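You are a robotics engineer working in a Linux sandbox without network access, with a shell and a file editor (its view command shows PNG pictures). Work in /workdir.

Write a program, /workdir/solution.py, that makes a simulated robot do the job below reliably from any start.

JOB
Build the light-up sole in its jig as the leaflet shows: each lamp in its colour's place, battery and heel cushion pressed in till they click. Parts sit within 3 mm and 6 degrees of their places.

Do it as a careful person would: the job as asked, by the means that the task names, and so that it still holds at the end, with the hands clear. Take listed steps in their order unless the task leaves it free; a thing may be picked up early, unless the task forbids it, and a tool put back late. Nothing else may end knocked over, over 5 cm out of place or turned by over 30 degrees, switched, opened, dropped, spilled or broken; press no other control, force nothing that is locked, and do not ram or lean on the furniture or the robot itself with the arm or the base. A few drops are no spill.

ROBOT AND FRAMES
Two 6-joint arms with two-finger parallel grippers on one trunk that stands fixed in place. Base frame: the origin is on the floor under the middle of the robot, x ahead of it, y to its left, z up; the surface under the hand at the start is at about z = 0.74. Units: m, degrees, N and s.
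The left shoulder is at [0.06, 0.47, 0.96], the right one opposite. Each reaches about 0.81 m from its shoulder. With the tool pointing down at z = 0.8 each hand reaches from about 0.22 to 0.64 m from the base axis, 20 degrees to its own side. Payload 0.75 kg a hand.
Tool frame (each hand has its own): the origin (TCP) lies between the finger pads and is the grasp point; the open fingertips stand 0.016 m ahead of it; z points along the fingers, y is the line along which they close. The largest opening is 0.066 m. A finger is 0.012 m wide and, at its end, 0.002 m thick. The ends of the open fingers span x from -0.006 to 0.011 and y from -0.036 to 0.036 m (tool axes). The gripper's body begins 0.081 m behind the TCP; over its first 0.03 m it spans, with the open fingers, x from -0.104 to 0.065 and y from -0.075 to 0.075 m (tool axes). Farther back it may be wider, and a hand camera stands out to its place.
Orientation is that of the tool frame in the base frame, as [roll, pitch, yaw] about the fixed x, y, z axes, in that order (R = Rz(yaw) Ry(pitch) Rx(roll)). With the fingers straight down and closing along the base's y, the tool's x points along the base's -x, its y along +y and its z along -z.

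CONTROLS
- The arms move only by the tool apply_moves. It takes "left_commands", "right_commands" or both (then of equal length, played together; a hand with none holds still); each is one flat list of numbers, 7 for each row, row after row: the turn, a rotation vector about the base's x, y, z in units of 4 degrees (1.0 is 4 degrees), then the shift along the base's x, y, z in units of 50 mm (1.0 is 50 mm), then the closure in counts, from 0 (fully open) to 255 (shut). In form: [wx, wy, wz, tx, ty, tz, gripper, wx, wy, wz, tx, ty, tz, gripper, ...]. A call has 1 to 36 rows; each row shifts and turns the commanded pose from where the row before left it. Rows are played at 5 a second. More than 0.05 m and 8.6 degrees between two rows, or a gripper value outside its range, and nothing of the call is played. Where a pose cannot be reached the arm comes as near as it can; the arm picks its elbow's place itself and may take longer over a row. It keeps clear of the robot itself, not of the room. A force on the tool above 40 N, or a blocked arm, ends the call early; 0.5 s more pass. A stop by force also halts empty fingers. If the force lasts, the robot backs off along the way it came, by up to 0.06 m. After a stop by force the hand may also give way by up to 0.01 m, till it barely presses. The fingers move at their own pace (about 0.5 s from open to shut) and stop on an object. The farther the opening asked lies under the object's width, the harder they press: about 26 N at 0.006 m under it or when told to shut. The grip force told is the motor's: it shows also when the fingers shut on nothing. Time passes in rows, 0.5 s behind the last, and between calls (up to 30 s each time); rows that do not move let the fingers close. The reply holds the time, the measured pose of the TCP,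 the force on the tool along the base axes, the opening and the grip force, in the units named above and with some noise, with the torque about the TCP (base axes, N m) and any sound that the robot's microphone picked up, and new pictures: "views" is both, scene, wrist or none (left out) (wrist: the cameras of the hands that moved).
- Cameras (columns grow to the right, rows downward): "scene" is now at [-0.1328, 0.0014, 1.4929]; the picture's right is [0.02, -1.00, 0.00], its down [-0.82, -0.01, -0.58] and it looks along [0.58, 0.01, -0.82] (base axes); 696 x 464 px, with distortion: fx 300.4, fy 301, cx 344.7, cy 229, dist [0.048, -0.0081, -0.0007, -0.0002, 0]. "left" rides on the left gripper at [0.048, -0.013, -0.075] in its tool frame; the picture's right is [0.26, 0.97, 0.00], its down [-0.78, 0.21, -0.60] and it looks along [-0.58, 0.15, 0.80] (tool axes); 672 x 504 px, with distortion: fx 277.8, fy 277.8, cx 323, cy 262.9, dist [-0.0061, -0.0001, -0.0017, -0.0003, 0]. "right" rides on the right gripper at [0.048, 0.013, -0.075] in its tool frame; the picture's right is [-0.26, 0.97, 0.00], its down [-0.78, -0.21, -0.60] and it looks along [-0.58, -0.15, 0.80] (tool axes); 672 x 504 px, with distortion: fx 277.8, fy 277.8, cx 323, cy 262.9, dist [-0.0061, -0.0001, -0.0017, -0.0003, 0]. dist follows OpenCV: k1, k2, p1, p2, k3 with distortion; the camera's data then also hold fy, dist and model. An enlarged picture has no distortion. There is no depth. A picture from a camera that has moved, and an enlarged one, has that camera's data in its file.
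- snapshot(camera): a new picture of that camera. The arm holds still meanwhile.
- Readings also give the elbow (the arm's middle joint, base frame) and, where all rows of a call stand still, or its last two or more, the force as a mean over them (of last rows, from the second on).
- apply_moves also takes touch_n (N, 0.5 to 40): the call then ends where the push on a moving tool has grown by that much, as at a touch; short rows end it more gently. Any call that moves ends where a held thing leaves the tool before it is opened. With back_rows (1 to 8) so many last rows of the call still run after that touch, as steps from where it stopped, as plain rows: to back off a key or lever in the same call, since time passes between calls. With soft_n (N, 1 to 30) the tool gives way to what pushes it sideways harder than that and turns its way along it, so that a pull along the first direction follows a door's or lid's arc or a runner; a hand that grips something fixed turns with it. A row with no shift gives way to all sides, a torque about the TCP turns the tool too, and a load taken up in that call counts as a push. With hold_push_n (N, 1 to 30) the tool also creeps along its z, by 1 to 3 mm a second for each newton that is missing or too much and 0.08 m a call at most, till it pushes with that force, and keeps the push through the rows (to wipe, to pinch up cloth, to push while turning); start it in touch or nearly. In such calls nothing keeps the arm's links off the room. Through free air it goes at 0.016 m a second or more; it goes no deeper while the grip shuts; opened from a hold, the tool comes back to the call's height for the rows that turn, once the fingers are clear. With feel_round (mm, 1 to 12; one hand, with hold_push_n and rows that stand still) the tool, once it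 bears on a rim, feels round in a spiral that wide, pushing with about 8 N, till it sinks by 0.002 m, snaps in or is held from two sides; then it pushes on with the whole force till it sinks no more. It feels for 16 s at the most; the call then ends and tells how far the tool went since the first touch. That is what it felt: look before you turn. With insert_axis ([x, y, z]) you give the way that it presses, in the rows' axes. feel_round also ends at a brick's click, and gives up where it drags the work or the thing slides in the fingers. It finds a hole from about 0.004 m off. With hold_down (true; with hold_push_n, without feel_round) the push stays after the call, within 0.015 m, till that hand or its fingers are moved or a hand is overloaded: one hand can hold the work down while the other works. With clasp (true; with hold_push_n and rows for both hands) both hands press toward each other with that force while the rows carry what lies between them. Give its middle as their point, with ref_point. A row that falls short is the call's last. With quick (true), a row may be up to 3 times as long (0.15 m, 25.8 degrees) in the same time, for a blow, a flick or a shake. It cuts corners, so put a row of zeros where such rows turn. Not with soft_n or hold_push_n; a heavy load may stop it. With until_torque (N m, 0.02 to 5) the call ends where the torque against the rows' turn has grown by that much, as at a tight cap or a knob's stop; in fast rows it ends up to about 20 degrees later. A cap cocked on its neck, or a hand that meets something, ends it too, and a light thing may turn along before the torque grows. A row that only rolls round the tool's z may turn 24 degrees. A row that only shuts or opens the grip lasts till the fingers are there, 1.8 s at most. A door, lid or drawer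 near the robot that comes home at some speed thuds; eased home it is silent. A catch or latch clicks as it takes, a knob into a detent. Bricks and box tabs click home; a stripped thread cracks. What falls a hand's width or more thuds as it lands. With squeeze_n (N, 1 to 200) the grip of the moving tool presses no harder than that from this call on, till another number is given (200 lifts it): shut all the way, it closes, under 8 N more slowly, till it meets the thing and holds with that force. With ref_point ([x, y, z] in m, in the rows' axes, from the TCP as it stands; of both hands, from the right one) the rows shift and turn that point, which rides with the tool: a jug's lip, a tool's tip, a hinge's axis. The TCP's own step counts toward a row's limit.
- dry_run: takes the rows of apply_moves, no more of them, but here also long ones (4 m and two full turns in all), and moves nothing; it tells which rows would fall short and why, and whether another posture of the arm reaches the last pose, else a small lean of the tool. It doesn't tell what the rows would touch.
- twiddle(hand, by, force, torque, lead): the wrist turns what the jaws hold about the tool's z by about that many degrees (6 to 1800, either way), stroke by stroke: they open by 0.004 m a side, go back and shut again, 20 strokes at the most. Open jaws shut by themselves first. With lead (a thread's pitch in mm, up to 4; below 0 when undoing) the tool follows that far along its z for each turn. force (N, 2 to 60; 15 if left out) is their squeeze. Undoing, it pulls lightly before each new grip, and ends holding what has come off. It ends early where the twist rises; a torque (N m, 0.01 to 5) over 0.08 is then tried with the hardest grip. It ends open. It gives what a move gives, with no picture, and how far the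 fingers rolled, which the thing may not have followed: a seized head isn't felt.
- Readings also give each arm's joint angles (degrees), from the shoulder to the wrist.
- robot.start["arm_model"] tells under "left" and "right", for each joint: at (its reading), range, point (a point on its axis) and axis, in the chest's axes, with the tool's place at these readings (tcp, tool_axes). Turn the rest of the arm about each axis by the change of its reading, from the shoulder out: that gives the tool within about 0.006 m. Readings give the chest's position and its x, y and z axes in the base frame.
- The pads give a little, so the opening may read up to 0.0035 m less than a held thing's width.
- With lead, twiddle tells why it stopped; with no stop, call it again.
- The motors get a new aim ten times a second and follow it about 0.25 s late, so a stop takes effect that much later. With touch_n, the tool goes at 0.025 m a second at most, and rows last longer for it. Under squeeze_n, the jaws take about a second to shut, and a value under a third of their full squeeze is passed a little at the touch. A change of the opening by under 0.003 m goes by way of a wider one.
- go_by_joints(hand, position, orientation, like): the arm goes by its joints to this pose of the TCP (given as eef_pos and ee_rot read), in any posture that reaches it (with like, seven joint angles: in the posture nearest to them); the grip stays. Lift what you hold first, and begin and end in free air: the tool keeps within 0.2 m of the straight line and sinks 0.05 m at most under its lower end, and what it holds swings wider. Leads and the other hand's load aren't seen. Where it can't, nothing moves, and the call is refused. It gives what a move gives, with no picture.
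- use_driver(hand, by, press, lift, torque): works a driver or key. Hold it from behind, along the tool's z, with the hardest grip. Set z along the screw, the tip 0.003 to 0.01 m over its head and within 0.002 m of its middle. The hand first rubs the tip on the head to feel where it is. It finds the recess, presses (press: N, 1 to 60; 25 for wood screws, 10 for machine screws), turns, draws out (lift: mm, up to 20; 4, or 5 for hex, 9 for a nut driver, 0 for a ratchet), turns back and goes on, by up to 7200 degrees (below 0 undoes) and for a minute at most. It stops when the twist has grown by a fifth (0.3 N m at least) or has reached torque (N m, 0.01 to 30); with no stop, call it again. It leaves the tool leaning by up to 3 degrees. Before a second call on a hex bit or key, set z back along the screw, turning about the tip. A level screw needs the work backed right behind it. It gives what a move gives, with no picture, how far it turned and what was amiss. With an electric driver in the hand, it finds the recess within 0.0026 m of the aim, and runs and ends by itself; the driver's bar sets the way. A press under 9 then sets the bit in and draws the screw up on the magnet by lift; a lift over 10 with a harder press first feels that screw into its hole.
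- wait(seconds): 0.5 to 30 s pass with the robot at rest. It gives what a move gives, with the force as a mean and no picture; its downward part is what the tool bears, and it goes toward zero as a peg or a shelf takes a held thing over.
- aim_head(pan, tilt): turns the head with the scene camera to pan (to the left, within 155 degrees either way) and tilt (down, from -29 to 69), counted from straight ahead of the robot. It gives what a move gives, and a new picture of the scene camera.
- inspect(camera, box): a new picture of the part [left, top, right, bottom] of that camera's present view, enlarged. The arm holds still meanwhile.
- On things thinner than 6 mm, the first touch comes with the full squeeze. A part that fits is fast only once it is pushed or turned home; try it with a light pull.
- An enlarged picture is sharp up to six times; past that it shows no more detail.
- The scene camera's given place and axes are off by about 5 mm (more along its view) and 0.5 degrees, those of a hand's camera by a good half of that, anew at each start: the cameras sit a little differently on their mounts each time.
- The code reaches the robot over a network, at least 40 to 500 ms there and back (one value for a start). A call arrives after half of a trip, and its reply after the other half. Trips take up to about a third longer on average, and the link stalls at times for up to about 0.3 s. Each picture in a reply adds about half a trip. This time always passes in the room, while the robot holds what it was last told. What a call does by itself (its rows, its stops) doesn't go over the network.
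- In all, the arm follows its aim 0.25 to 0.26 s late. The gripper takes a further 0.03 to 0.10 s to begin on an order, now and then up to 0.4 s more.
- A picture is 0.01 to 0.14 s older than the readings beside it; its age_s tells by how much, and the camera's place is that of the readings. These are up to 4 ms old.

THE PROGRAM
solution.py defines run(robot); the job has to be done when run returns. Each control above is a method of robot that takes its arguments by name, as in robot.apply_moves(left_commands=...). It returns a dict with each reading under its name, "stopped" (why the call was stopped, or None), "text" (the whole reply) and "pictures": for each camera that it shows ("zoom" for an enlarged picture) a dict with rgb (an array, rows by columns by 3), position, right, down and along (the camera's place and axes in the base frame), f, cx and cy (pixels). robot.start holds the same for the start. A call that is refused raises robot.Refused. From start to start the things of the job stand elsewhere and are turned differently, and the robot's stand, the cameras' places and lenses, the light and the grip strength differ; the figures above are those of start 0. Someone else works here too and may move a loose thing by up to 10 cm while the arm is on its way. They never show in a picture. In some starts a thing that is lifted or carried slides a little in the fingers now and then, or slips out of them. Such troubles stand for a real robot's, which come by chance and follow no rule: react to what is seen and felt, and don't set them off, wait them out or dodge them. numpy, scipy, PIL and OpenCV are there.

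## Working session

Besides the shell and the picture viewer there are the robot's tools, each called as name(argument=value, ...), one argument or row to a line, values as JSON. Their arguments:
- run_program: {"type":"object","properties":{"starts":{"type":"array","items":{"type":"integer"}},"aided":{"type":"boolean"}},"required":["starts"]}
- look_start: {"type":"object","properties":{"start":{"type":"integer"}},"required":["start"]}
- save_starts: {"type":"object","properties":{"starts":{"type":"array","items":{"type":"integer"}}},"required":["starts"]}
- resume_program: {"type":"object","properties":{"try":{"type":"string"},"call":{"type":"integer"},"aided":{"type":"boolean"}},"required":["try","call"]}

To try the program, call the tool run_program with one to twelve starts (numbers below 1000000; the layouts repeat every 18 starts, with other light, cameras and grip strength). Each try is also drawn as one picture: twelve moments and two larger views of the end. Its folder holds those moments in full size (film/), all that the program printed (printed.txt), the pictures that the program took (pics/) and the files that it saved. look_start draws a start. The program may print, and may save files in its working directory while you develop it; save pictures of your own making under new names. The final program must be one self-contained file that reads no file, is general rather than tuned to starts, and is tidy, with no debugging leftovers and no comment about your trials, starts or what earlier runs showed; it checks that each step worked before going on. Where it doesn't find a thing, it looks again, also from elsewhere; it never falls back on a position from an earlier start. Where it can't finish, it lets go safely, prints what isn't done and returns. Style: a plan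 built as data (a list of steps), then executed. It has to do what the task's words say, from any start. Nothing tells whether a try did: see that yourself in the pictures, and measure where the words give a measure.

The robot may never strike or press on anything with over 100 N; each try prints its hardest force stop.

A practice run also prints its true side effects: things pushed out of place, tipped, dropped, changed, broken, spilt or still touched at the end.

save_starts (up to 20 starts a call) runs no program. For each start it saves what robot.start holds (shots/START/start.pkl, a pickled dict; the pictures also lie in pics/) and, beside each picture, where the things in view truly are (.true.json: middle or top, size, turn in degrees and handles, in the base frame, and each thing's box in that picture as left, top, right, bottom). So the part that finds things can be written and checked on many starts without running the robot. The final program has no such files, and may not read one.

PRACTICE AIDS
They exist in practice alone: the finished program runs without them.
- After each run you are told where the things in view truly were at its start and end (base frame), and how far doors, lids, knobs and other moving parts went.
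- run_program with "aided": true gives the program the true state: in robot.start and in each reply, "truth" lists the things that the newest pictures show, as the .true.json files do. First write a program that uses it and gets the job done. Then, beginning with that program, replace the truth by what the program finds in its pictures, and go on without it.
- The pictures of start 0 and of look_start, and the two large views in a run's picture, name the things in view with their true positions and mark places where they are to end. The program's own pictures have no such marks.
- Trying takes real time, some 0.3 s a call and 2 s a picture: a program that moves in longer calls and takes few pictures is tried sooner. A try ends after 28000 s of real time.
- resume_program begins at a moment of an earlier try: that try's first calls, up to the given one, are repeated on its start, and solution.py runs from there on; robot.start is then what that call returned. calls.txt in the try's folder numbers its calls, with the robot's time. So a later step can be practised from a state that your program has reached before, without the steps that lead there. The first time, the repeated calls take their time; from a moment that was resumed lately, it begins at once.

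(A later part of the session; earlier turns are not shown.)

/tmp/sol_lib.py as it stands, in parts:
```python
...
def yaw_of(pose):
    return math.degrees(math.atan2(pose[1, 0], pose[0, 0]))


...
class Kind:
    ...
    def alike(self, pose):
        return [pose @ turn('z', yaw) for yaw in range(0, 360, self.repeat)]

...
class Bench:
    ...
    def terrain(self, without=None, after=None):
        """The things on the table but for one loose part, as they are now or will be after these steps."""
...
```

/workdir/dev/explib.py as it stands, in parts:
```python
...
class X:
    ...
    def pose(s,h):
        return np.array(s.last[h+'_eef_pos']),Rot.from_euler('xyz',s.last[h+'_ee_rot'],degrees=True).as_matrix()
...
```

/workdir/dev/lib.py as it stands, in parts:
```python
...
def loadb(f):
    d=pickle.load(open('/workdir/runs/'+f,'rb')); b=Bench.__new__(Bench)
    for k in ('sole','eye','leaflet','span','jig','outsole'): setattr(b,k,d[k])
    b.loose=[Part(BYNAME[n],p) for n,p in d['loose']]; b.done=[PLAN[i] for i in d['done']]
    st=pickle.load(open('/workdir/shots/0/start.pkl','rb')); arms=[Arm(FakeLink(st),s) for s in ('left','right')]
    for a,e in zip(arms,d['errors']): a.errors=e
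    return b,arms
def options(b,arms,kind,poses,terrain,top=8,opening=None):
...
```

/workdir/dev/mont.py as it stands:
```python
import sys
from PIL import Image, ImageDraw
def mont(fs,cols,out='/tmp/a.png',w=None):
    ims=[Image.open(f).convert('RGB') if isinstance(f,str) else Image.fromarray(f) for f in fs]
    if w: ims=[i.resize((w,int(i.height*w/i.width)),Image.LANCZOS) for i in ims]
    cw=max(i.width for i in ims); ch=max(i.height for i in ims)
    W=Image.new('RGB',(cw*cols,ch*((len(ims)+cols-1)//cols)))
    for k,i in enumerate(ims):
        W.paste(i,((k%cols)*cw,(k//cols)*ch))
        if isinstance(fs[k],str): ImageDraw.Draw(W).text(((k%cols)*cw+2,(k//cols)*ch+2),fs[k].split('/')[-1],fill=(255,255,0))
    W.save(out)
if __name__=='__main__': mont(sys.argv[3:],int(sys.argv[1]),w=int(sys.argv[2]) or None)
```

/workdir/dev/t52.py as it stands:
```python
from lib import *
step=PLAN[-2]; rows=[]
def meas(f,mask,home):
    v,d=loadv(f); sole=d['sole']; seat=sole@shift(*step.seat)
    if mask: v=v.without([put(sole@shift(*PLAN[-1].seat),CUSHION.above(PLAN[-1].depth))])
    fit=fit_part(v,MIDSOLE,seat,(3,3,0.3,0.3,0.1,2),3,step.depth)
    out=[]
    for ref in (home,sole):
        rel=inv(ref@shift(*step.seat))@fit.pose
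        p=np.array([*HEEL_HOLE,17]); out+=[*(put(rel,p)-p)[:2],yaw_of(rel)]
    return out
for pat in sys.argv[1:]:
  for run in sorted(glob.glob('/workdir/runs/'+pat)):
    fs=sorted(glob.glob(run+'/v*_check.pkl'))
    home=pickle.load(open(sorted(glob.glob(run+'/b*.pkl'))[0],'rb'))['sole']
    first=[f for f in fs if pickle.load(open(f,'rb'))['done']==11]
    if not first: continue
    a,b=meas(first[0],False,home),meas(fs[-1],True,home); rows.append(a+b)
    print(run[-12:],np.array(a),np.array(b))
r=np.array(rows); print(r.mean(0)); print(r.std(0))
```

```bash
cd /workdir; cat src/70_job.py; cat dev/hook.py dev/x7.py dev/build.py dev/ed.py
```

```text
# ----------------------------------------------------------------------------------------- the job

ATTEMPTS = 8  # for each step
TROUBLES = Setback, ArithmeticError, ValueError, cv2.error  # the last three: from a picture that defeats a fit
SEATED = 1.8, 2.6, 3  # how far above its seat a part may seem to be: once set in, once pressed, and later on
MOST_DRAG = 1.8  # a seat that has been dragged farther aside is slid back


class Job:
    def __init__(self, robot):
        self.link = Link(robot)
        self.arms = [Arm(self.link, side) for side in ('left', 'right')]
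        self.grasps = {kind: grasps_of(kind, kind.grips, self.arms) for kind in KINDS}
        self.bench = None
        self.attempts, self.presses = Counter(), Counter()

    def prepare(self):
        """Clears the view, finds the things, calibrates the arms and brings awkward parts nearer."""
        self.withdraw()
        self.bench = Bench(self.link)
        self.bench.survey()
        for arm in self.arms * 3:
            if len(arm.sightings) < SIGHTINGS - 1:
                self.attempt(self.calibrate, arm)
        if min(len(arm.sightings) for arm in self.arms) < SIGHTINGS - 2:
            raise Setback('the hands do not see the outsole well enough')
        for _ in range(4):
            self.bench.survey()
            if not self.attempt(self.gather):
                break

    def calibrate(self, arm):
        """Lets an arm learn its errors by looking at the outsole from several sides."""
        sole = self.bench.sole
        for joints in plan_sightings(arm, self.bench):
            arm.travel(joints, self.bench.terrain())
            doubt = 60 if len(arm.sightings) < 2 else 30
            view = arm.look(put(sole, at_height(inset(OUTSOLE, -0.6 * doubt), 0)))
            guess = match_sole(view, sole, np.array([doubt, doubt]), range(-9, 10, 3), (0.88, 0.94, 1, 1.06, 1.12))
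            fit = fit_sole(view, guess, (15, 15, 15, 6, 6, 6), 7)
            fit = fit_sole(view, fit.pose, (15, 15, 15, 6, 6, 6), 2)
            note('sighting', arm.side, arm.joints, fit.share, fit.count, gap(sole, fit.pose))
            if fit.share > 0.7 and fit.count > 300:
                arm.sightings.append((arm.joints, sole @ inv(fit.pose) @ view.pose))
                arm.calibrate()

    # ---- taking and putting down

    def measure_loose(self, arm, kind, pose):
        """The pose of a loose part that is thought to lie here, from the hand's camera."""
        room = kind.radius + 28
        view = arm.look(put(pose, at_height(circle(2 * room, 8), 8)))
        flat = pose[2, 3] == TABLE_Z
        if kind is MIDSOLE:
            fit = fit_part(view, kind, pose, (8, 8, 1, 0.3, 0.3, 8) if flat else (10, 10, 10, 5, 5, 8), 6)
            fit = fit_part(view, kind, fit.pose, (3, 3, 1, 1, 1, 3), 3)
            note('loose', kind.name, fit.share, fit.count, gap(pose, fit.pose))
            if fit.share < 0.6:
                raise Setback('the midsole is no longer where it was')
            return level(fit.pose, TABLE_Z) if flat and lean_of(fit.pose) < 1.2 else fit.pose
        if not flat:
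            fit = fit_part(view, kind, pose, (6, 6, 1, 1, 1, 10), 6)
            centres = [put(seen, (0, 0, kind.height / 2)) for seen in (pose, fit.pose)]
            centre = crossing((self.bench.eye[:3, 3], centres[0]), (view.pose[:3, 3], centres[1]))
            note('stray', kind.name, fit.share, fit.count, gap(pose, fit.pose), centre - centres[0])
            return shift(*centre - centres[1]) @ fit.pose if fit.share > 0.25 else pose
        chart = Chart(pose[:2, 3] - room - 15, pose[:2, 3] + room + 15, TABLE_Z + 8, step=0.5)
        near = [part.pose for _, part in find_parts(view, chart, self.bench.jig, [self.bench.outsole])
                if part.kind is kind]
        if not near:
            raise Setback(f'the {kind.name} is no longer where it was')
        found = min(near, key=lambda other: norm(other[:2, 3] - pose[:2, 3]))
        twist = 0 if kind.repeat == ROUND else wrap(yaw_of(found) - yaw_of(pose), kind.repeat)
        guess = shift(*found[:3, 3]) @ turn('z', yaw_of(pose) + twist)
        fit = fit_part(view, kind, guess, (8, 8, 1, 0.3, 0.3, 8), 3)
        note('loose', kind.name, fit.share, fit.count, gap(guess, fit.pose), gap(pose, fit.pose)[[0, 1, 5]])
        if fit.share < 0.4:
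            raise Setback(f'the {kind.name} does not look as it should')
        camera_under = arm.tool()[2, 0] < -0.2  # it then sees too flat to better the scene camera
        return pose if camera_under and norm(gap(pose, fit.pose)[[0, 1, 5]]) < 12 else level(fit.pose, TABLE_Z)

    def measure_held(self, grasp, kind, held, view):
        """The pose of the held part in the tool's axes, or None if it is not about where it was."""
        grip, tool = grasp.grip, grasp.arm.tool()
        pivot = shift(grip.x, grip.y, kind.height - grip.depth + 3) @ turn('z', grip.heading)
        spread = (2.5, 0.5 if kind is MIDSOLE else 0.15, 0.2, 0.3, 0.4, 3)
        fit = fit_part(view, kind, tool @ held, spread, 3 if kind is MIDSOLE else 2.2, pivot=pivot)
        note('held', fit.share, fit.count, gap(np.eye(4), inv(tool @ held @ pivot) @ fit.pose @ pivot))
        return inv(tool) @ fit.pose if fit.share > (0.75 if kind is MIDSOLE else 0.3) else None

    def pick(self, part, carry):
        """Takes a part up. Returns its pose in the tool's axes."""
        kind, (_, _, arm, hold, grip, opening) = part.kind, carry.grasp
        arm.closure = 255 * (1 - opening / FULL_OPENING)
        terrain = self.bench.terrain(without=part)
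        between_fingers = shift(y=arm.mount[1, 3] / 2)  # the camera looks from one side
        arm.travel(arm.above(carry.start @ hold @ between_fingers, HOVER), terrain)
        pose = self.measure_loose(arm, kind, carry.start)
        if norm(gap(carry.start, pose)[[0, 1, 5]]) > 10 and not stances(arm, hold, [pose], terrain, opening):
            raise Setback(f'the {kind.name} has been moved')
        descent, play = Descent(arm, inv(hold), pose), (opening - grip.width) / 2
        for _ in range(5):
            descent.rise(grip.depth + 9)
            if not any(norm(descent.sink(grip.depth + over)[:2]) < max(play / 3, 1.5) for over in (5, 4, 3.5, 3)):
                continue
            for height in (3, 1, 0, -0.5, -1):
                miss = descent.sink(height)
                if miss[2] < 0.9:
                    break
            if -1.6 < miss[2] < 0.9 and norm(miss[:2]) < 2.2:
                break
        else:
            raise Setback(f'the fingers do not get round the {kind.name}')
        arm.set_jaws(0)
        note('grip', kind.name, grip.width, arm.opening, arm.reading('grasp_force'))
        if not -6 < arm.opening - grip.width < 4:
            arm.set_jaws(opening)
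            raise Setback(f'the jaws missed the {kind.name}')
        held = inv(arm.tool()) @ pose
        held[1, 3] = inv(hold)[1, 3]
        view = arm.look(put(pose, at_height(circle(2 * kind.radius + 50, 8), 8)))
        seen = self.measure_held(carry.grasp, kind, held, view)
        return held if seen is None else seen

    def bring(self, grasp, kind, held, pose, terrain):
        """Lifts the held part and takes it to a place above this pose."""
        arm = grasp.arm
        load = put(held, kind.corners)
        arm.glide(shift(z=max(CARRY_Z + 2 - put(arm.tool(), load)[:, 2].min(), 12)) @ arm.tool())
        arm.travel(arm.above(pose @ grasp.hold, max(CARRY_Z + 1 - pose[2, 3], 14)), terrain, load)
        if arm.opening < grasp.grip.width - 6:
            raise Setback(f'the {kind.name} has slipped out of the fingers')

    def lay_down(self, grasp, kind, held, pose, terrain):
        arm = grasp.arm
        self.bring(grasp, kind, held, pose, terrain)
        descent = Descent(arm, held, pose)
        descent.rise(12)
        descent.sink(4)
        descent.bear([(0, 0, z) for z in (2, 0, -1, -1)], (0, 0, 0.5, 1.5))
        arm.set_jaws(grasp.opening)

    # ---- setting in

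    def sight(self, grasp, step, held):
        """Measures the held part and, in the same picture, what it is to go into.

        Returns the part's pose in the tool's axes, and the pose of the sole.
        """
        bench, arm, kind = self.bench, grasp.arm, step.kind
        view = arm.look(put(bench.seat(step), at_height(circle(max(130, 2.4 * kind.radius), 8), 8)))
        _keep(view, 'hover', held=held, tool=arm.tool(), kind=kind.name, sole=bench.sole, done=len(bench.done), grip=tuple(grasp.grip))
        seen = self.measure_held(grasp, kind, held, view)
        if seen is None or norm(put(seen, kind.top) - put(held, kind.top), axis=1).max() > 2 + kind.radius / 70:
            raise Setback(f'the {kind.name} has slid in the fingers')
        view = view.without([put(arm.tool() @ seen, kind.corners)])
        if step.base:
            base = step.carrier
            fit = fit_part(view, base.kind, bench.seat(base), (3, 3, 0.7, 0.3, 0.3, 2), 2.5, base.depth)
            sole = fit.pose @ inv(shift(*base.seat))
        else:
            fit = fit_sole(view, bench.sole, (3, 3, 1, 0.4, 0.4, 1), 3, bench.done)
            sole = fit.pose
        note('base', fit.share, fit.count, gap(bench.seat(step), sole @ shift(*step.seat)))
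        return seen, sole if fit.share > 0.6 else bench.sole

    def has_clicked(self, step):
        return step.base is not None and self.link.catches >= step.catches

    def set_in(self, step, carry, held):
        """Finds the opening with the held part, and lets go of it there."""
        arm, kind = carry.grasp.arm, step.kind
        mouth = level(inv(self.bench.sole) @ carry.end, step.rim)
        planned = step.rim - (carry.end[2, 3] - SOLE_Z)
        depth = min(planned + 1, set_depth(step, put(inv(held), TIP - (TIP_HALF, 0, 0))[2]))
        entered = min(0.55 * depth, 3)
        aside = shift(x={MIDSOLE: -75, CUSHION: -42}.get(kind, 0))
        for _ in range(2):
            arm.glide(shift(z=11) @ aside @ self.bench.sole @ mouth @ inv(held))
            held, sole = self.sight(carry.grasp, step, held)
            descent = Descent(arm, held, sole @ mouth)
            if aside[0, 3]:
                descent.rise(10)
            for height in (6, 4, 3):
                descent.sink(height)
            for _ in range(5):
                miss = descent.sink(2.5)
                if norm(miss[:2]) < 1.2 or miss[2] < 0.5:
                    break
            miss = descent.bear([(0, 0, z) for z in (1.5, 0.5, -0.5, -1, -1, -1)], (0, 0, 0, 0.5, 1, 1.5))
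            for radius in (0.8, 1, 1.2, 1.5, 1.8, 2.2):
                before = miss[2]
                if before < 0.7 - depth or self.has_clicked(step):
                    break
                descent.trim[[0, 1, 5]] -= 0.5 * miss[[0, 1, 5]]
                miss = descent.bear(list(at_height(circle(2 * radius, 6), -1)) + [(0, 0, -1)], 1.5)
                if before - 0.3 < miss[2] < (2 - depth if radius < 1.5 else -entered):
                    break
            note('SET', kind.name, depth, miss)
            if miss[2] < -entered or self.has_clicked(step):
                if kind is MIDSOLE:  # it has play on the lamps, and the outsole in the jig
                    descent.centre(sole @ inv(self.bench.sole) @ self.bench.home @ mouth)
                elif step.base is MIDSOLE:
                    descent.centre(shift(*-self.bench.drag_of(step)) @ descent.goal)
                    arm.follow([arm.joints])  # a finger that bore on the midsole would shove it while opening
                    note('EASED', descent.miss())
                arm.set_jaws(carry.grasp.grip.width + 5)
                return
            descent.rise(11, pace=5)
        raise Setback(f'the {kind.name} does not go in')

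    def fetch(self, step):
        """Takes a part of the step's kind to its seat, or to a place from which that can be done."""
        bench, kind = self.bench, step.kind
        bench.add_stray(step)
        if not any(part.kind is kind for part in bench.loose):
            self.search(kind)
        plans = []
        for part in (part for part in bench.loose if part.kind is kind):
            carry = plan_carry(bench, self.grasps[kind], step, part, direct=part.pose[2, 3] == TABLE_Z)
            if not carry and kind is MIDSOLE:
                carry = plan_slide(bench, self.arms, self.grasps[kind], part)
            if carry:
                plans.append((carry, part))
        if not plans:
            raise Setback(f'no {kind.name} is to be seen within reach')
        self.move(step, *min(plans, key=lambda plan: (plan[1].pose[2, 3] == TABLE_Z, plan[0].cost)))

    def gather(self):
        """Brings a part nearer that the built sole would shut in. Returns whether there was one."""
        bench = self.bench
        for part in bench.loose:
            last = max(index for index, step in enumerate(PLAN) if step.kind is part.kind)
            if last and not can_take(self.grasps[part.kind], part, bench.terrain(without=part, after=PLAN[:last])):
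                carry = plan_carry(bench, self.grasps[part.kind], PLAN[last], part, direct=False)
                note('gather', part.kind.name, part.pose[:3, 3], carry and carry.cost)
                if carry:
                    self.move(PLAN[last], carry, part)
                    return True
        return False

    def move(self, step, carry, part):
        bench, kind = self.bench, step.kind
        grasp, terrain = carry.grasp, bench.terrain(without=part)
        note('PLAN', kind.name, grasp.arm.side, carry.to_seat, carry.cost, grasp.grip.width, 'tilt', 180 - lean_of(grasp.hold), grasp.grip.depth, grasp.opening, part.pose[:3, 3], grasp.arm.solve(carry.start @ grasp.hold), grasp.arm.solve(carry.end @ grasp.hold))
        held = None
        try:
            held = self.pick(part, carry)
            if carry.to_seat:
                self.bring(grasp, kind, held, carry.end, terrain)
                self.set_in(step, carry, held)
            elif grasp.grip in RING_GRIPS:
                grasp.arm.glide(shift(*(carry.end - carry.start)[:2, 3], 2) @ grasp.arm.tool(), pace=8)
                grasp.arm.set_jaws(grasp.opening)
            else:
                self.lay_down(grasp, kind, held, carry.end, terrain)
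        except Setback as setback:
            self.distrust(kind, grasp)
            if held is None or grasp.arm.opening < grasp.grip.width - 6 or 'left the tool' in str(setback):
                raise
            print(f'Putting the {kind.name} back: {setback}.')
            self.lay_down(grasp, kind, held, carry.start, terrain)

    def distrust(self, kind, failed):
        """Makes a grasp that has failed, and those like it, less likely to be chosen again."""
        def doubt(grasp):
            return (grasp.arm is failed.arm) * (0.5 * (grasp.grip == failed.grip) + np.allclose(grasp.hold, failed.hold))

        grasps = [grasp._replace(cost=grasp.cost + doubt(grasp)) for grasp in self.grasps[kind]]
        self.grasps[kind] = sorted(grasps, key=lambda grasp: grasp.cost)

    def press(self, step, rise, drag):
        """Presses a part home with the shut fingertips, harder and harder, and takes back the drag."""
        kind = step.kind
        towards_high_side = 0.4 * rise.where if kind.radius > 25 and rise.high - rise.low > 1.5 else (0, 0)
        point = put(self.bench.seat(step), (*towards_high_side, kind.height))
        arm, tool = plan_press(self.bench, self.arms, point)
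        note('PRESS', kind.name, arm.side, rise, 180 - lean_of(tool))
        arm.closure = 255
        arm.travel(arm.above(tool, 32), self.bench.terrain())
        descent = Descent(arm, inv(tool) @ shift(*point), shift(*point))
        descent.rise(16)
        for height in (11, 9, 7):
            descent.sink(height)
        descent.bear([(0, 0, z) for z in (5, 3.5, 2, 1, 0)], 0)
        for push in (1, 2.5, 4, 6, 8, 10) if step.base else (1, 2, 3):
            if self.has_clicked(step):
                break
            descent.bear([(0, 0, 0)] * 2 if step.base else at_height(circle(3, 6), 0), push)
        if norm(drag) > MOST_DRAG:
            descent.centre(shift(*descent.miss()[:2] - drag) @ descent.goal)
        descent.rise(32)

    def search(self, kind):
        """Looks for a part with the hands' cameras, from high over the table."""
        for arm in self.arms:
            for waist in (60, 35, 10):
                arm.travel(np.array([waist, 10, 85, 0, 65, 0]), self.bench.terrain())
                self.bench.take_note(entry for entry in self.bench.parts_in(arm.look()) if entry[1].kind is kind)
            arm.park(self.bench.terrain())
            if any(part.kind is kind for part in self.bench.loose):
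                return

    def withdraw(self):
        """Lets go, and takes both hands out of the way."""
        for arm in self.arms * 3:
            if not arm.parked:
                with contextlib.suppress(Setback):
                    if arm.closure == 255 and arm.opening > 3:
                        arm.set_jaws(arm.opening + 8)
                    if arm.tool()[2, 3] < 900:
                        arm.glide(shift(z=max(15, 815 - arm.tool()[2, 3])) @ arm.tool())
                    arm.park(self.bench.terrain() if self.bench else Terrain([]))

    # ---- the plan

    def complete(self, step):
        """Works until the camera shows this step, and all before it, as done."""
        while step not in self.bench.done:
            self.advance()

    def sits(self, step, rise, stage):
        return rise.high < SEATED[0 if step.kind is MIDSOLE else stage]  # its size lets it be measured well

    def review(self):
        """Looks anew, and opens again every done step whose part is seen to have come out."""
        bench = self.bench
        bench.survey()
        uncovered = any(part.kind is MIDSOLE for part in bench.loose)
        for step in [step for step in bench.done if uncovered or step.kind is MIDSOLE]:
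            if not self.sits(step, bench.rise_of(step, sure=0.25), 2) or step.base and not self.has_clicked(step):
                bench.done.remove(step)

    def advance(self):
        """Checks the first open step, and does the next thing that it needs."""
        self.review()
        bench = self.bench
        step = bench.to_do()[0]
        rise, drag, presses = bench.rise_of(step), bench.drag_of(step), self.presses[step]
        _keep(bench.close_up, 'check', sole=bench.sole, done=len(bench.done))
        fast = not step.base or self.has_clicked(step) and norm(drag) <= MOST_DRAG
        if self.sits(step, rise, min(presses, 1)) and (fast or presses >= 2):
            bench.accept(step)
            self.link.catches = step.catches if step.base else min(self.link.catches, step.catches)
            note('DONE', step.kind.name)
            return
        self.attempts[step] += 1
        if self.attempts[step] > ATTEMPTS:
            raise Setback(f'the {step.kind.name} is not in its place after {ATTEMPTS} attempts')
        if rise.low < step.depth - 0.8 and presses < 2:
            self.presses[step] += 1
            self.attempt(self.press, step, rise, drag)
        else:
            self.presses[step] = 0
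            self.attempt(self.fetch, step)

    def attempt(self, action, *arguments):
        """Does an action and then withdraws the hands. Returns its result, or True after a setback."""
        try:
            return action(*arguments)
        except TROUBLES as trouble:
            note('SETBACK', trouble)
            print(f'Looking again: {trouble}.')
            return True
        finally:
            self.withdraw()


def run(robot):
    job = Job(robot)
    try:
        job.prepare()
        for step in PLAN:
            job.complete(step)
        print('The sole is built.')
    except TROUBLES as trouble:
        job.withdraw()
        left = job.bench.to_do() if job.bench else PLAN
        print(f'Giving up: {trouble}. Not done: {", ".join(step.kind.name for step in left)}.')
import pickle as _pickle, time as _time, traceback as _tb
np.set_printoptions(precision=2, suppress=True, linewidth=220)
_LOG = []
_STATE = {'calls': 0}
_NOTES = open('notes.txt', 'w')
def note(*a):
    print(f"[{_STATE['calls']}]", *[round(float(x), 2) if isinstance(x, (float, np.floating)) else x for x in a], flush=True, file=_NOTES)
    if a[0] == 'SETBACK' and not isinstance(a[1], Setback): _tb.print_exc()
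class _Rec:
    def __init__(s, robot): s.r = robot; s.start = robot.start; s.Refused = robot.Refused
    def __getattr__(s, name):
        def f(**k):
            r = getattr(s.r, name)(**k); _STATE['calls'] += 1
            _LOG.append((_STATE['calls'], name, k, {a: b for a, b in r.items() if a != 'pictures'}))
            if r.get('stopped') or 'out of reach' in r['text']: note('STOP', r.get('stopped'), [l for l in r['text'].split('\n') if 'reach' in l])
            if r.get('heard'): note('HEARD', r['heard'])
            return r
        return f
_VIEWS = []
_old_view = View.__init__
def _keep(view, tag, **extra):
    _pickle.dump(dict(rgb=cv2.imencode('.png', view.rgb.astype(np.uint8))[1], clear=np.packbits(view.clear > 0.5), pose=view.pose, focal=view.focal, centre=view.centre, bend=view.bend, **extra),
                 open(f"v{_STATE['calls']:04d}_{tag}.pkl", 'wb'))
_old_look = Arm.look
def _look(self, *a, **k):
    v = _old_look(self, *a, **k); _keep(v, self.side, tool=self.tool(), joints=self.joints, opening=self.opening); return v
Arm.look = _look
_old_blook = Bench.look
def _blook(self, *a, **k):
    v = _old_blook(self, *a, **k); _keep(v, 'scene'); return v
Bench.look = _blook
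def _finish():
    _pickle.dump(_LOG, open('log.pkl', 'wb'))
_plain_run = run
_old_survey = Bench.survey
_old_init = Job.__init__
def _init(self, robot):
    _old_init(self, robot); _STATE['job'] = self
Job.__init__ = _init
def _survey(self):
    if not _STATE.get('leaflet') and self.leaflet:
        _STATE['leaflet'] = 1
        self.look(self.leaflet[0][[0, 1, 2, 3]] * (1, 1, 0.0) + np.array([[0, 0, 740]] * 2 + [[60, 0, 960]] * 2))
    _old_survey(self)
    _pickle.dump(dict(sole=self.sole, eye=self.eye, leaflet=self.leaflet, span=self.span, jig=self.jig, outsole=self.outsole,
                      loose=[(p.kind.name, p.pose) for p in self.loose], done=[PLAN.index(s) for s in self.done],
                      errors=[a.errors for a in _STATE['job'].arms]), open(f"b{_STATE['calls']:04d}.pkl", 'wb'))
Bench.survey = _survey
def run(robot):
    try: _plain_run(_Rec(robot))
    except Exception: _tb.print_exc()
    import resource; note('memory', resource.getrusage(0).ru_maxrss // 1024, 'cpu', _time.process_time())
    _finish()
"""Concatenate src into solution.py; with arguments, append dev files; without, strip the notes."""
import sys, glob, re
def text(extra=()):
    return ''.join(open(f).read() for f in sorted(glob.glob('/workdir/src/*.py')))+''.join('\n\n'+open(f).read() for f in extra)
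if __name__=='__main__':
    t=text(sys.argv[1:])
    if len(sys.argv)==1: t=re.sub(r'^ +(note|_keep)\(.*\n','',t,flags=re.M)
    open('/workdir/solution.py','w').write(t); compile(t,'solution.py','exec'); print(t.count('\n'),'lines')
def sub(f,a,b):
    f='/workdir/'+f; s=open(f).read(); assert s.count(a)==1,(f,a,s.count(a)); open(f,'w').write(s.replace(a,b))
def cut(f,a,b,new):
    f='/workdir/'+f; s=open(f).read(); i=s.index(a); j=s.index(b,i) if b else len(s); open(f,'w').write(s[:i]+new+s[j:])
G,T,A,V,B,P,J=['src/'+n+'.py' for n in('10_geometry','20_things','30_arm','40_vision','50_bench','60_planner','70_job')]
```

```bash
cd /workdir; ls runs | sed 's/_start.*//' | sort | uniq -c | tail -30; grep -h "Looking again\|Putting\|Giving" runs/0{25,26,27,28,29,30,31,32,44}_*/printed.txt | sed 's/[0-9.]\+/N/g' | sort | uniq -c | sort -rn | head -40; cat dev/t55.py; cat dev/mk_mid.py dev/y3.py
```

```text
      1 019
      6 020
      8 021
     10 022
     12 025
     12 026
     12 027
     12 028
     12 029
     12 030
     12 031
     12 032
      1 033
      1 034
      1 035
      1 036
      1 037
      1 038
      1 039
      1 040
      1 041
      1 042
      1 043
     12 044
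      8 Looking again: no red lamp is to be seen within reachN
      7 Putting the midsole back: the midsole has slid in the fingersN
      7 Looking again: no forefoot pad is to be seen within reachN
      5 Looking again: the stiffener has been movedN
      4 Looking again: the right arm was stopped in row N (right hand): the held thing left the tool; the commanded pose is now the measured oneN
      4 Looking again: the left arm was stopped in row N (left hand): the held thing left the tool; the commanded pose is now the measured oneN
      4 Looking again: the green lamp is no longer where it wasN
      3 Looking again: the forefoot pad is no longer where it wasN
      2 Putting the blue lamp back: the blue lamp does not go inN
      2 Looking again: the stiffener is no longer where it wasN
      2 Looking again: the red lamp is no longer where it wasN
      2 Looking again: the jaws missed the green lampN
      1 Putting the stiffener back: the stiffener has slid in the fingersN
      1 Putting the red lamp back: the red lamp does not go inN
      1 Putting the green lamp back: the green lamp does not go inN
      1 Putting the flasher module back: the flasher module has slid in the fingersN
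      1 Putting the flasher module back: the flasher module does not go inN
      1 Looking again: the jaws missed the red lampN
      1 Looking again: the jaws missed the forefoot padN
      1 Looking again: the jaws missed the flasher moduleN
      1 Looking again: the flasher module is no longer where it wasN
      1 Looking again: the fingers do not get round the midsoleN
      1 Looking again: the fingers do not get round the heel cushionN
      1 Giving up: the stiffener is not in its place after N attemptsN Not done: stiffener, forefoot pad, battery, blue lamp, red lamp, green lamp, red lamp, green lamp, blue lamp, midsole, heel cushionN
      1 Giving up: the red lamp is not in its place after N attemptsN Not done: red lamp, green lamp, blue lamp, midsole, heel cushionN
      1 Giving up: the forefoot pad is not in its place after N attemptsN Not done: forefoot pad, battery, blue lamp, red lamp, green lamp, red lamp, green lamp, blue lamp, midsole, heel cushionN
      1 Giving up: the flasher module is not in its place after N attemptsN Not done: flasher module, battery, midsole, heel cushionN
from lib import *
st=pickle.load(open('/workdir/shots/0/start.pkl','rb'))
for j in st['arm_model']['left']['joints'] if isinstance(st['arm_model']['left'],dict) and 'joints' in st['arm_model']['left'] else [st['arm_model']['left']]: print(j)
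E=[]
for run in sorted(glob.glob('/workdir/runs/0[34]*_start*')):
    f=sorted(glob.glob(run+'/b*.pkl'))
    if f: E+=list(pickle.load(open(f[-1],'rb'))['errors'])
E=np.array(E); print(E.mean(0)); print(E.std(0))
for run,name in (('044_start130','forefoot pad'),('044_start134','red lamp')):
    f=sorted(glob.glob(f'/workdir/runs/{run}/b*.pkl'))[-1]
    b,arms=loadb(f.split('runs/')[1]); print(arms[0].errors)
    p=[p for p in b.loose if p.kind.name==name][0]
    options(b,arms,p.kind,p.kind.alike(p.pose),b.terrain(without=p),top=4)
mx=[]
for run in sorted(glob.glob('/workdir/runs/0[234]*_start*/log.pkl')):
    for n,name,k,r in pickle.load(open(run,'rb')):
        if 'left_joint angles' in r: mx+=[r['left_joint angles'],r['right_joint angles']]
mx=np.array(mx); print(mx.min(0),mx.max(0))
"""mk_mid.py RUN CALL body.py : a debug build that takes up the state of RUN at CALL and runs body(job)."""
from lib import *
import base64, os
run, call, body = sys.argv[1], int(sys.argv[2]), sys.argv[3]
f=[f for f in sorted(glob.glob(f'/workdir/runs/{run}/b*.pkl'))]
d=pickle.load(open([x for x in f if int(x[-8:-4])<=call][-1],'rb')); d['home']=pickle.load(open(f[0],'rb'))['sole']
L=pickle.load(open(f'/workdir/runs/{run}/log.pkl','rb'))
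d['aims']=[]; d['closure']=[]
for side in ('left','right'):
    j=[x for x in joint_log(run,side,0,call) ]
    last=[(n,name,k) for n,name,k,r in L if n<=call and (side+'_commands' in k or k.get('hand')==side)][-1]
    d['aims'].append((last[1]=='go_by_joints', np.delete(last[2]['like'],2) if last[1]=='go_by_joints' else j[-1][1][-1]))
    d['closure'].append([k[side+'_commands'][-1] for n,name,k,r in L if n<=call and side+'_commands' in k][-1])
d['catches']=sum(str(r.get('heard')).count('snap')-str(r.get('heard')).count('pop') for n,name,k,r in L if n<=call)
st=pickle.load(open('/workdir/shots/0/start.pkl','rb'))
src=build.text(['/workdir/dev/hook.py','/workdir/dev/x7.py',body])+f'''
_D=_pickle.loads(__import__('base64').b64decode({base64.b64encode(pickle.dumps(d))!r}))
def _plain_run(robot):
    first=robot.start
    robot.start=dict(first, pictures={{s: robot.snapshot(camera=s)['pictures'][s] for s in ('left','right','scene')}})
    job=Job(robot); _STATE['leaflet']=1
    b=job.bench=Bench.__new__(Bench); b.link=job.link
    for k in ('sole','eye','leaflet','span','jig','outsole','home'): setattr(b,k,_D[k])
    b.overview=robot.start['pictures']['scene']; b.frame=put(b.sole, block((-165,165),(-70,70),[0]))
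    b.loose=[Part({{k.name:k for k in KINDS}}[n],p) for n,p in _D['loose']]; b.done=[PLAN[i] for i in _D['done']]
    b.close_up=b.look(b.frame); b.stages=[b.close_up.picture]*(len(b.done)+1); job.link.catches=_D['catches']
    for a,e,aim,c in zip(job.arms,_D['errors'],_D['aims'],_D['closure']):
        a.errors=e; a.closure=c
        a.parked,a.aim=aim
    body(job)
'''
open('/workdir/solution.py','w').write(src); compile(src,'s','exec')
def body(job):
    for step in PLAN: job.complete(step)
    print('built')
```

```bash
cd /workdir/dev; cat summ.py; python3 t52.py '044*'; cat lib.py
```

```text
"""One line for each carry that was not plain; -a for all."""
import sys,re,glob
import numpy as np
def arr(l): return np.array(re.findall(r'\[([^\[\]]*)\]',l)[1].split(),float)
ALL='-a' in sys.argv
for d in sorted(sum((glob.glob(f'/workdir/runs/{a}*') for a in sys.argv[1:] if a!='-a'),[])):
    print(d.split('/')[-1]); row=''; odd=False; sinks=bears=helds=0
    for l in open(d+'/notes.txt'):
        w=l.split(); t=w[1] if len(w)>1 else ''
        if t=='PLAN':
            if row and (odd or ALL): print(row)
            m=re.search(r'PLAN (.*) (left|right) (\w+) (\S+) (\S+) tilt (\S+) (\S+)',l); row=f' {w[0]:6}{m[1][:12]:12} {m[2][0]}{"" if m[3]=="True" else " relay"} c{float(m[4]):.0f} t{float(m[6]):.0f} d{m[7]}'; sinks=bears=helds=0; odd=float(m[4])>7
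        elif t=='sink': sinks+=1
        elif t=='bear': bears+=1
        elif t=='grip': row+=f' s{sinks}'; odd|=sinks>11
        elif t in('held','inhand'):
            a=arr(l); row+=f' h({float(w[2]):.1f} {a[0]:.1f},{a[1]:.1f})'; odd|=bool(helds and np.hypot(*a[:2])>0.8) or float(w[2])<0.3; helds+=1
        elif t=='base': a=arr(l); row+=f' b({float(w[2]):.1f} {a[0]:.1f},{a[1]:.1f})'; odd|=float(w[2])<0.7
        elif t=='SET': a=arr(l); row+=f' SET n{bears} z{a[2]:.1f}'; odd|=bears>5; bears=0
        elif t=='PRESS': row+=' PRESS'; odd|=w[2] not in('battery','heel')
        elif t=='HEARD': row+=' '+w[2]; odd|=w[2]!='snap'
        elif t in('SETBACK','newcomer','stray'): row+=' '+' '.join(w[1:])[:70]; odd=True
    if odd or ALL: print(row[:400])
044_start127 [ 0.34 -0.12  0.38  0.15  0.35  0.44] [ 0.31 -0.25  0.5   0.13  0.16  0.57]
044_start128 [-0.3   0.23  0.17 -0.22 -0.45  0.27] [-0.26  0.28  0.18 -0.25 -0.55  0.41]
044_start129 [ 0.3   0.34  0.16 -0.65  1.25 -0.25] [ 0.3   0.46  0.01 -0.67  1.38 -0.38]
044_start131 [-0.61 -1.58  0.75  0.26 -1.54  0.98] [-0.55 -1.3   0.48  0.17 -1.39  0.81]
044_start132 [ 0.89  0.25  0.11  1.44 -0.02  0.51] [ 0.97  0.72 -0.02  1.26 -0.11  0.62]
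044_start133 [ 0.85 -0.86  1.15  0.71 -1.37  1.24] [ 0.45 -0.3   0.97  0.39 -1.03  1.13]
044_start135 [ 0.03  0.5  -0.01  0.16  0.68  0.25] [ 0.27  0.99 -0.26  0.45  1.16  0.02]
044_start136 [ 0.13 -2.43  1.04 -0.25 -1.65  1.  ] [ 0.95  1.56 -0.17  0.09  0.02  0.53]
044_start137 [ 0.83  0.52 -0.15 -0.13  1.53 -0.57] [ 0.57  0.4  -0.36  0.12  1.65 -0.91]
044_start138 [ 0.34 -0.06 -0.3  -0.03  1.13 -0.72] [ 0.12  0.04 -0.25 -0.29  1.09 -0.62]
[ 0.28 -0.32  0.33  0.14 -0.01  0.31  0.31  0.26  0.11  0.14  0.24  0.22]
[0.47 0.94 0.47 0.55 1.14 0.63 0.45 0.74 0.4  0.49 1.   0.63]
import sys; sys.path.insert(0,'/workdir/dev')
import build, pickle, json, glob, time
from mont import mont
open('/tmp/sol_lib.py','w').write(build.text())
exec(compile(build.text(),'/tmp/sol_lib.py','exec'))
np.set_printoptions(precision=2,suppress=True,linewidth=200)
def draw(view,items,gamma=1):
    im=np.ascontiguousarray((255*(view.rgb/255)**gamma).astype(np.uint8))
    im[view.clear<0.5]=(im[view.clear<0.5]*0.8+np.array([30,0,30])).astype(np.uint8)
    for pts,col in items:
        for u,v in view.pixels(pts): cv2.circle(im,(int(u*16),int(v*16)),14,col,-1,cv2.LINE_AA,4)
    return im
def loadv(f):
    d=pickle.load(open(f,'rb')); rgb=cv2.imdecode(d['rgb'],1)
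    v=View(dict(rgb=rgb,f=d['focal'][0],fy=d['focal'][1],cx=d['centre'][0],cy=d['centre'][1],dist=d['bend']),d['pose'])
    v.clear=np.unpackbits(d['clear'])[:rgb.shape[0]*rgb.shape[1]].reshape(rgb.shape[:2]).astype(np.float32)
    return v,d
BYNAME={s.kind.name:s.kind for s in PLAN}
def note(*a): pass
class FakeLink:
    def __init__(s,start): s.readings=start
def joint_log(run,side,lo=0,hi=9999):
    """(call, aims before each row, measured joints)"""
    L=pickle.load(open(f'/workdir/runs/{run}/log.pkl','rb')); st=pickle.load(open('/workdir/shots/0/start.pkl','rb'))
    arm=Arm(FakeLink(st),side); pose=None; out=[]
    for n,name,k,r in L:
        if 'left_eef_pos' in r: arm.link.readings=r
        if name=='go_by_joints' and k['hand']==side:
            pose=shift(*np.array(k['position'])*1e3); pose[:3,:3]=Rotation.from_euler('xyz',k['orientation'],degrees=True).as_matrix()
        if name=='apply_moves' and side+'_commands' in k and pose is not None:
            aims=[]
            for row in np.reshape(k[side+'_commands'],(-1,7)):
                p=pose[:3,3]+row[3:6]*50; pose=nudge(np.r_[0,0,0,row[:3]*4])@pose; pose[:3,3]=p
                if lo<=n<=hi: aims.append(arm.solve(pose))
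            if r['stopped']: pose=arm.read_pose()
            if lo<=n<=hi: out.append((n,np.array(aims),arm.joints,r))
    return out
def loadb(f):
    d=pickle.load(open('/workdir/runs/'+f,'rb')); b=Bench.__new__(Bench)
    for k in ('sole','eye','leaflet','span','jig','outsole'): setattr(b,k,d[k])
    b.loose=[Part(BYNAME[n],p) for n,p in d['loose']]; b.done=[PLAN[i] for i in d['done']]
    st=pickle.load(open('/workdir/shots/0/start.pkl','rb')); arms=[Arm(FakeLink(st),s) for s in ('left','right')]
    for a,e in zip(arms,d['errors']): a.errors=e
    return b,arms
def options(b,arms,kind,poses,terrain,top=8,opening=None):
    out=[]
    for g in grasps_of(kind,kind.grips,arms):
        for p in poses:
            tool=p@g.hold; j=g.arm.solve(tool); over=np.maximum(j-JOINT_HIGH,JOINT_LOW-j); placed=put(tool,gripper_points(opening or g.opening))
            c=terrain.clearance(placed); t=placed[:,2].min()-TABLE_Z
            out.append((max(over.max(),0)+max(.5-c,0)+max(1-t,0),g.arm.side,round(180-lean_of(g.hold)),g.risk,g.grip,round(yaw_of(p)),j,round(c,1),round(t,1)))
    for o in sorted(out,key=lambda o:o[0])[:top]: print(round(o[0],2),*o[1:4],tuple(o[4])[2:5],*o[5:])
```

```bash
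cd /workdir/dev; cp -r ../src /tmp/src_v7; cat > t58.py <<'E'
from lib import *
for run,name in (('044_start130','forefoot pad'),('044_start134','red lamp')):
    f=sorted(glob.glob(f'/workdir/runs/{run}/b*.pkl'))[-1]
    b,arms=loadb(f.split('runs/')[1]); print(arms[0].errors)
    p=[p for p in b.loose if p.kind.name==name][0]; print(p.pose[:3,3], yaw_of(p.pose), 'bearing', np.degrees(np.arctan2(*(p.pose[:2,3]-arms[0].shoulder[:2])[::-1])))
    options(b,arms,p.kind,p.kind.alike(p.pose),b.terrain(without=p),top=6)
E
python3 t58.py; python3 - <<'E'
import pickle
st=pickle.load(open('/workdir/shots/0/start.pkl','rb'))
print(st['arm_model']['left'])
E
grep -n "go_by_joints\|inspect" ../runs/044_start130/calls.txt | sed -n '1,200p' | awk -F: '$1>135 && $1<160'
```

```text
[-0.45 -0.02 -0.17  1.34  0.98  0.32 -1.46 11.32 -0.99  2.48  0.85  2.12  0.02  0.07  0.02]
[800.18 320.85 740.  ] 167.25048212747086 bearing -11.392512172661567
4.34 left 50 inf (0, 30.0, 5.5) -13 [12.51 73.84 34.19  0.07 21.2  -2.07] 99.0 8.5
4.34 left 50 inf (0, 30.0, 5.5) -13 [12.51 73.84 34.19  0.07 21.2  -2.07] 99.0 8.5
6.39 left 46 inf (0, 30.0, 5.5) -13 [ 12.52  75.89  28.82  -0.33  28.52 178.33] 99.0 8.5
6.39 left 46 inf (0, 30.0, 5.5) -13 [ 12.52  75.89  28.82  -0.33  28.52 178.33] 99.0 8.5
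8.56 left 0 inf (0, 30.0, 5.5) -13 [ 12.66  78.06  12.07  -1.34  89.09 179.13] 99.0 8.5
8.56 left 0 inf (0, 30.0, 5.5) -13 [ 12.66  78.06  12.07  -1.34  89.09 179.13] 99.0 8.5
[ 0.25 -0.11 -0.26 -0.79 -1.29 -2.75 -8.87 -0.82 -2.23 -0.72 -2.05  1.15 -0.1   0.12  0.09]
[667.6  25.6 740. ] 1.4743337213533816e-06 bearing -36.18164786737209
9.74 right 25 6 (0, 14, 5.5) -10 [  43.62   79.24   12.32  -18.86   74.5  -122.67] 40.3 9.5
9.74 right 25 6 (0, 14, 5.5) -10 [  43.62   79.24   12.32  -18.86   74.5  -122.67] 40.3 9.5
9.76 right 25 6 (0, 14, 5.5) 0 [  42.8    79.26   12.32  -15.93   70.87 -133.36] 40.3 9.5
9.76 right 25 6 (0, 14, 5.5) 0 [  42.8    79.26   12.32  -15.93   70.87 -133.36] 40.3 9.5
9.78 right 25 6 (0, 14, 5.5) 10 [  41.8    79.28   12.32  -12.2    67.79 -144.66] 34.0 9.5
9.78 right 25 6 (0, 14, 5.5) 10 [  41.8    79.28   12.32  -12.2    67.79 -144.66] 34.0 9.5
{'at': [55.12, 32.26, 0.01, 62.37, -0.01, 86.19, 55.01], 'range': [[-175.0, 175.0], [-104.0, 70.0], [0.0, 0.0], [2.0, 178.0], [-175.0, 175.0], [-105.0, 126.0], [-175.0, 175.0]], 'point': [[0.06, 0.47, -0.048], [0.06, 0.47, 0.0], [0.06, 0.47, 0.0], [0.1804, 0.2973, 0.2219], [0.2944, 0.1338, 0.2058], [0.3514, 0.052, 0.1977], [0.3505, 0.0533, 0.093]], 'axis': [[0.0, 0.0, -1.0], [0.8203, 0.5719, 0.0], [0.0, 0.0, 0.0], [0.8203, 0.5719, 0.0], [-0.57, 0.8177, 0.0806], [0.8203, 0.5719, 0.0002], [0.008, -0.0118, 0.9999]], 'slides': [False, False, False, False, False, False, False], 'tcp': [0.3499, 0.0544, -0.002], 'tool_axes': [[-1.0, 0.0011, 0.0072], [0.0012, 0.9999, 0.0117], [-0.0072, 0.0118, -0.9999]]}
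136:136 280.4 s inspect
146:146 300.0 s go_by_joints
147:147 300.2 s inspect
148:148 300.7 s inspect
149:149 301.1 s inspect
150:150 301.7 s inspect
151:151 302.2 s inspect
152:152 302.6 s inspect
153:153 303.2 s inspect
154:154 303.8 s inspect
155:155 304.2 s inspect
156:156 304.8 s inspect
157:157 305.3 s inspect
158:158 305.8 s inspect
159:159 306.4 s inspect
```

```bash
cd /workdir/runs; for f in 0{20,21,22,25,26,27,28,29,30,31,32,44}_*/notes.txt; do awk -v f=${f%/*} '/ PLAN /{p=$0} /SETBACK.*(left the tool|slipped)/{print f, substr(p,1,60), "|", substr($0,1,70); show=3; next} show>0 && /(PLAN|newcomer|stray|HEARD)/{print "      ", substr($0,1,130); show--}' $f; done
```

```text
021_start26 [381] PLAN midsole right False 5.76 21 tilt 32.0 8 34 [ 709. | [392] SETBACK the right arm was stopped: stopped in row 4 (right hand)
       [398] PLAN midsole right False 5.77 21 tilt 32.0 8 34 [ 709.61 -297.86  740.  ] [  0.8   62.77  48.83  27.18  44.02 131.95] [51.43
021_start26 [398] PLAN midsole right False 5.77 21 tilt 32.0 8 34 [ 709. | [408] SETBACK the right arm was stopped: stopped in row 5 (right hand)
       [414] PLAN midsole right False 5.67 21 tilt 25.0 8 34 [ 707.28 -290.82  740.  ] [  3.46  62.56  46.73  15.84  48.89 147.99] [51.76
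021_start26 [414] PLAN midsole right False 5.67 21 tilt 25.0 8 34 [ 707. | [423] SETBACK the right arm was stopped: stopped in row 5 (right hand)
       [429] PLAN midsole right False 5.8 21 tilt 32.0 8 34 [ 716.9  -280.77  740.  ] [  3.4   60.94  52.58  23.02  39.13 141.86] [51.43 
021_start26 [429] PLAN midsole right False 5.8 21 tilt 32.0 8 34 [ 716.9 | [438] SETBACK the right arm was stopped: stopped in row 5 (right hand)
       [444] PLAN midsole right False 5.71 21 tilt 25.0 8 34 [ 714.18 -269.88  740.  ] [  6.37  61.56  48.76  11.47  46.18 158.87] [51.76
021_start26 [444] PLAN midsole right False 5.71 21 tilt 25.0 8 34 [ 714. | [454] SETBACK the right arm was stopped: stopped in row 5 (right hand)
       [460] PLAN midsole right False 5.73 21 tilt 25.0 8 34 [ 716.37 -265.24  740.  ] [  6.8   62.4   47.05  11.1   46.98 159.61] [51.76
021_start26 [460] PLAN midsole right False 5.73 21 tilt 25.0 8 34 [ 716. | [471] SETBACK the right arm was stopped: stopped in row 5 (right hand)
       [477] PLAN midsole right False 5.83 21 tilt 25.0 8 34 [ 717.8  -254.46  740.  ] [  7.83  63.35  45.1   10.4   47.81 161.13] [51.76
021_start26 [477] PLAN midsole right False 5.83 21 tilt 25.0 8 34 [ 717. | [488] SETBACK the midsole has slipped out of the fingers
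       [494] PLAN midsole left True 0.33 58.5 tilt 25.0 12 66.0 [ 336.07 -143.84  740.  ] [ 57.11  56.64  60.    22.73  47.37 130.17] [ 2
       [547] newcomer flasher module 0.5
       [547] PLAN flasher module left False 3.61 42 tilt 25.0 5.5 55 [544.14 106.56 767.  ] [  43.12   54.04   59.7   -23.83   54.8  -112
022_start26 [365] PLAN midsole right False 0.09 21 tilt 25.0 8 34 [ 707. | [376] SETBACK the right arm was stopped in row 18 (right hand): the he
       [382] PLAN midsole right False 3.21 58.5 tilt 25.0 12 66.0 [ 596.61 -296.43  740.  ] [ 2.52 55.73 61.58 29.47 66.77 75.6 ] [ 53.96
       [402] PLAN midsole left True 0.35 58.5 tilt 25.0 12 66.0 [ 390.62 -138.28  740.  ] [ 53.51  60.9   51.26  20.27  50.78 135.26] [ 2
       [436] PLAN heel cushion left True 0.9 30.2 tilt 25.0 6 43.2 [417.27 332.43 740.  ] [ 32.07  26.99 122.93 -51.56  29.3  -69.53] [  
025_start30 [439] PLAN heel cushion left True 0.94 30.2 tilt 25.0 6 43.2 | [450] SETBACK the left arm was stopped in row 19 (left hand): the held
       [456] PLAN heel cushion left False 4.08 30.2 tilt 18.0 6 43.2 [495.6   86.61 748.  ] [  45.04   53.38   62.56  -15.42   56.2  -113
       [459] stray heel cushion 1.0 111 [-0.92 -0.21  0.24 -0.51  0.67 -0.  ] [-0.78 -0.1   0.94]
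       [477] PLAN heel cushion left True 1.36 30.2 tilt 18.0 6 43.2 [435.43  59.42 740.  ] [  47.95   45.32   80.79   -6.82   38.22 -152.
028_start69 [358] PLAN red lamp left True 0.76 14 tilt 25.0 9.5 27 [394. | [398] SETBACK the left arm was stopped in row 8 (left hand): the held 
       [404] PLAN red lamp left True 1.37 14 tilt 18.0 9.5 27 [340.85  -1.03 740.  ] [  64.24   47.17   77.45  -20.64   44.11 -126.83] [ 
       [435] PLAN green lamp left True 1.97 14 tilt 25.0 9.5 27 [664.02 205.66 740.  ] [  26.89   65.82   41.3   -11.48   49.73 -161.56] 
       [463] PLAN red lamp right False 7.36 14 tilt 46.0 9.5 27 [645.58 -45.39 740.  ] [  36.62   68.48   44.6   -14.96   23.5  -161.63] 
028_start69 [573] PLAN midsole right False 4.47 58.5 tilt 25.0 12 66.0 [ | [588] SETBACK the right arm was stopped in row 6 (right hand): the hel
       [594] PLAN midsole right False 4.22 58.5 tilt 32.0 12 66.0 [ 662.37 -161.24  740.  ] [ 24.8   52.52  71.21   8.25  26.43 166.21] [
       [613] PLAN midsole left True 0.59 58.5 tilt 25.0 12 66.0 [346.49 -41.89 740.  ] [  62.85   60.73   51.81  -20.52   47.96 -139.8 ] 
       [647] PLAN heel cushion left True 0.78 30.2 tilt 25.0 6 43.2 [322.83 416.12 740.  ] [ -5.68  20.07 139.83  52.24  31.48  41.03] [1
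029_start81 [427] PLAN midsole right False 4.52 58.5 tilt 25.0 12 66.0 [ | [436] SETBACK the right arm was stopped in row 6 (right hand): the hel
       [442] PLAN midsole right False 3.73 58.5 tilt 25.0 12 66.0 [ 655.59 -267.26  740.  ] [ 6.3  64.69 43.57 24.81 71.85 93.89] [ 59.5 
       [463] PLAN midsole left True 0.42 58.5 tilt 25.0 12 66.0 [ 345.07 -137.31  740.  ] [ 58.67  52.72  67.68  21.49  39.38 129.39] [20
       [495] PLAN midsole left True 1.01 58.5 tilt 32.0 12 66.0 [ 344.96 -135.79  740.  ] [ 57.78  49.93  76.37  34.56  29.25 118.01] [18
030_start98 [395] PLAN midsole right False 3.24 58.5 tilt 25.0 12 66.0 [ | [407] SETBACK the right arm was stopped in row 6 (right hand): the hel
       [413] PLAN midsole right False 3.31 58.5 tilt 25.0 12 66.0 [ 573.36 -316.6   740.  ] [ 0.06 50.46 72.46 31.31 60.02 75.83] [ 57.65
       [435] PLAN midsole left True 0.36 58.5 tilt 25.0 12 66.0 [ 346.93 -139.45  740.  ] [ 56.38  55.11  63.06  20.14  43.57 138.37] [ 2
030_start98 [435] PLAN midsole left True 0.36 58.5 tilt 25.0 12 66.0 [ 3 | [445] SETBACK the left arm was stopped in row 6 (left hand): the held 
       [451] PLAN midsole left True 0.95 58.5 tilt 32.0 12 66.0 [ 345.58 -133.    740.  ] [ 55.51  50.9   74.6   32.45  31.66 128.14] [ 2
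       [481] PLAN heel cushion left True 0.88 30.2 tilt 25.0 6 43.2 [409.45 326.74 740.  ] [  8.67  26.89 123.05  53.33  29.11  74.43] [ 
       [518] HEARD snap
032_start123 [58] PLAN flasher module left True 0.97 34 tilt 25.0 5.5 47  | [70] SETBACK the left arm was stopped in row 9 (left hand): the held t
       [76] PLAN flasher module left True 1.93 34 tilt 18.0 5.5 47 [459.02 164.35 740.  ] [32.6  56.78 58.01 11.3  77.91 44.76] [12.78 45
       [111] PLAN stiffener left True 0.99 15 tilt 18.0 8 28 [463.31 406.5  740.  ] [ 14.76  42.87  86.17 -11.49  68.14 -23.63] [ 31.82  
       [142] PLAN forefoot pad left True 0.98 30 tilt 25.0 8 43 [418.29 256.04 740.  ] [22.45 44.32 85.5  17.83 68.61 38.7 ] [23.63 52.27
044_start128 [51] PLAN flasher module left True 0.79 34 tilt 25.0 5.5 47  | [62] SETBACK the left arm was stopped in row 9 (left hand): the held t
       [88] PLAN stiffener left True 0.98 15 tilt 25.0 8 28 [400.54 411.38 740.  ] [ -5.41  29.56 116.96  32.21  46.17  47.12] [ 26.31  5
       [117] PLAN forefoot pad left True 1.04 48 tilt 25.0 8 61 [572.13 433.24 740.  ] [ 12.44  56.78  59.52 -22.77  76.47 -50.68] [  45.
       [147] PLAN battery left True 0.78 16 tilt 25.0 6 29 [572.16 301.96 740.  ] [  9.75  44.11  86.04  32.25  38.5  103.41] [20.29 48.7
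044_start128 [372] PLAN midsole right False 3.47 58.5 tilt 18.0 12 66.0 [ | [384] SETBACK the right arm was stopped in row 6 (right hand): the hel
       [390] PLAN midsole right False 3.41 58.5 tilt 18.0 12 66.0 [ 560.8 -248.9  740. ] [ 22.87  62.33  45.91  -2.03  89.84 -18.99] [ 41
       [411] PLAN midsole left True 0.41 58.5 tilt 25.0 12 66.0 [ 391.38 -139.8   740.  ] [ 54.02  59.65  53.84  19.1   46.45 135.01] [21
       [441] PLAN midsole left True 1.01 58.5 tilt 32.0 12 66.0 [ 394.57 -141.12  740.  ] [ 52.69  57.01  61.96  29.8   37.19 125.45] [19
```

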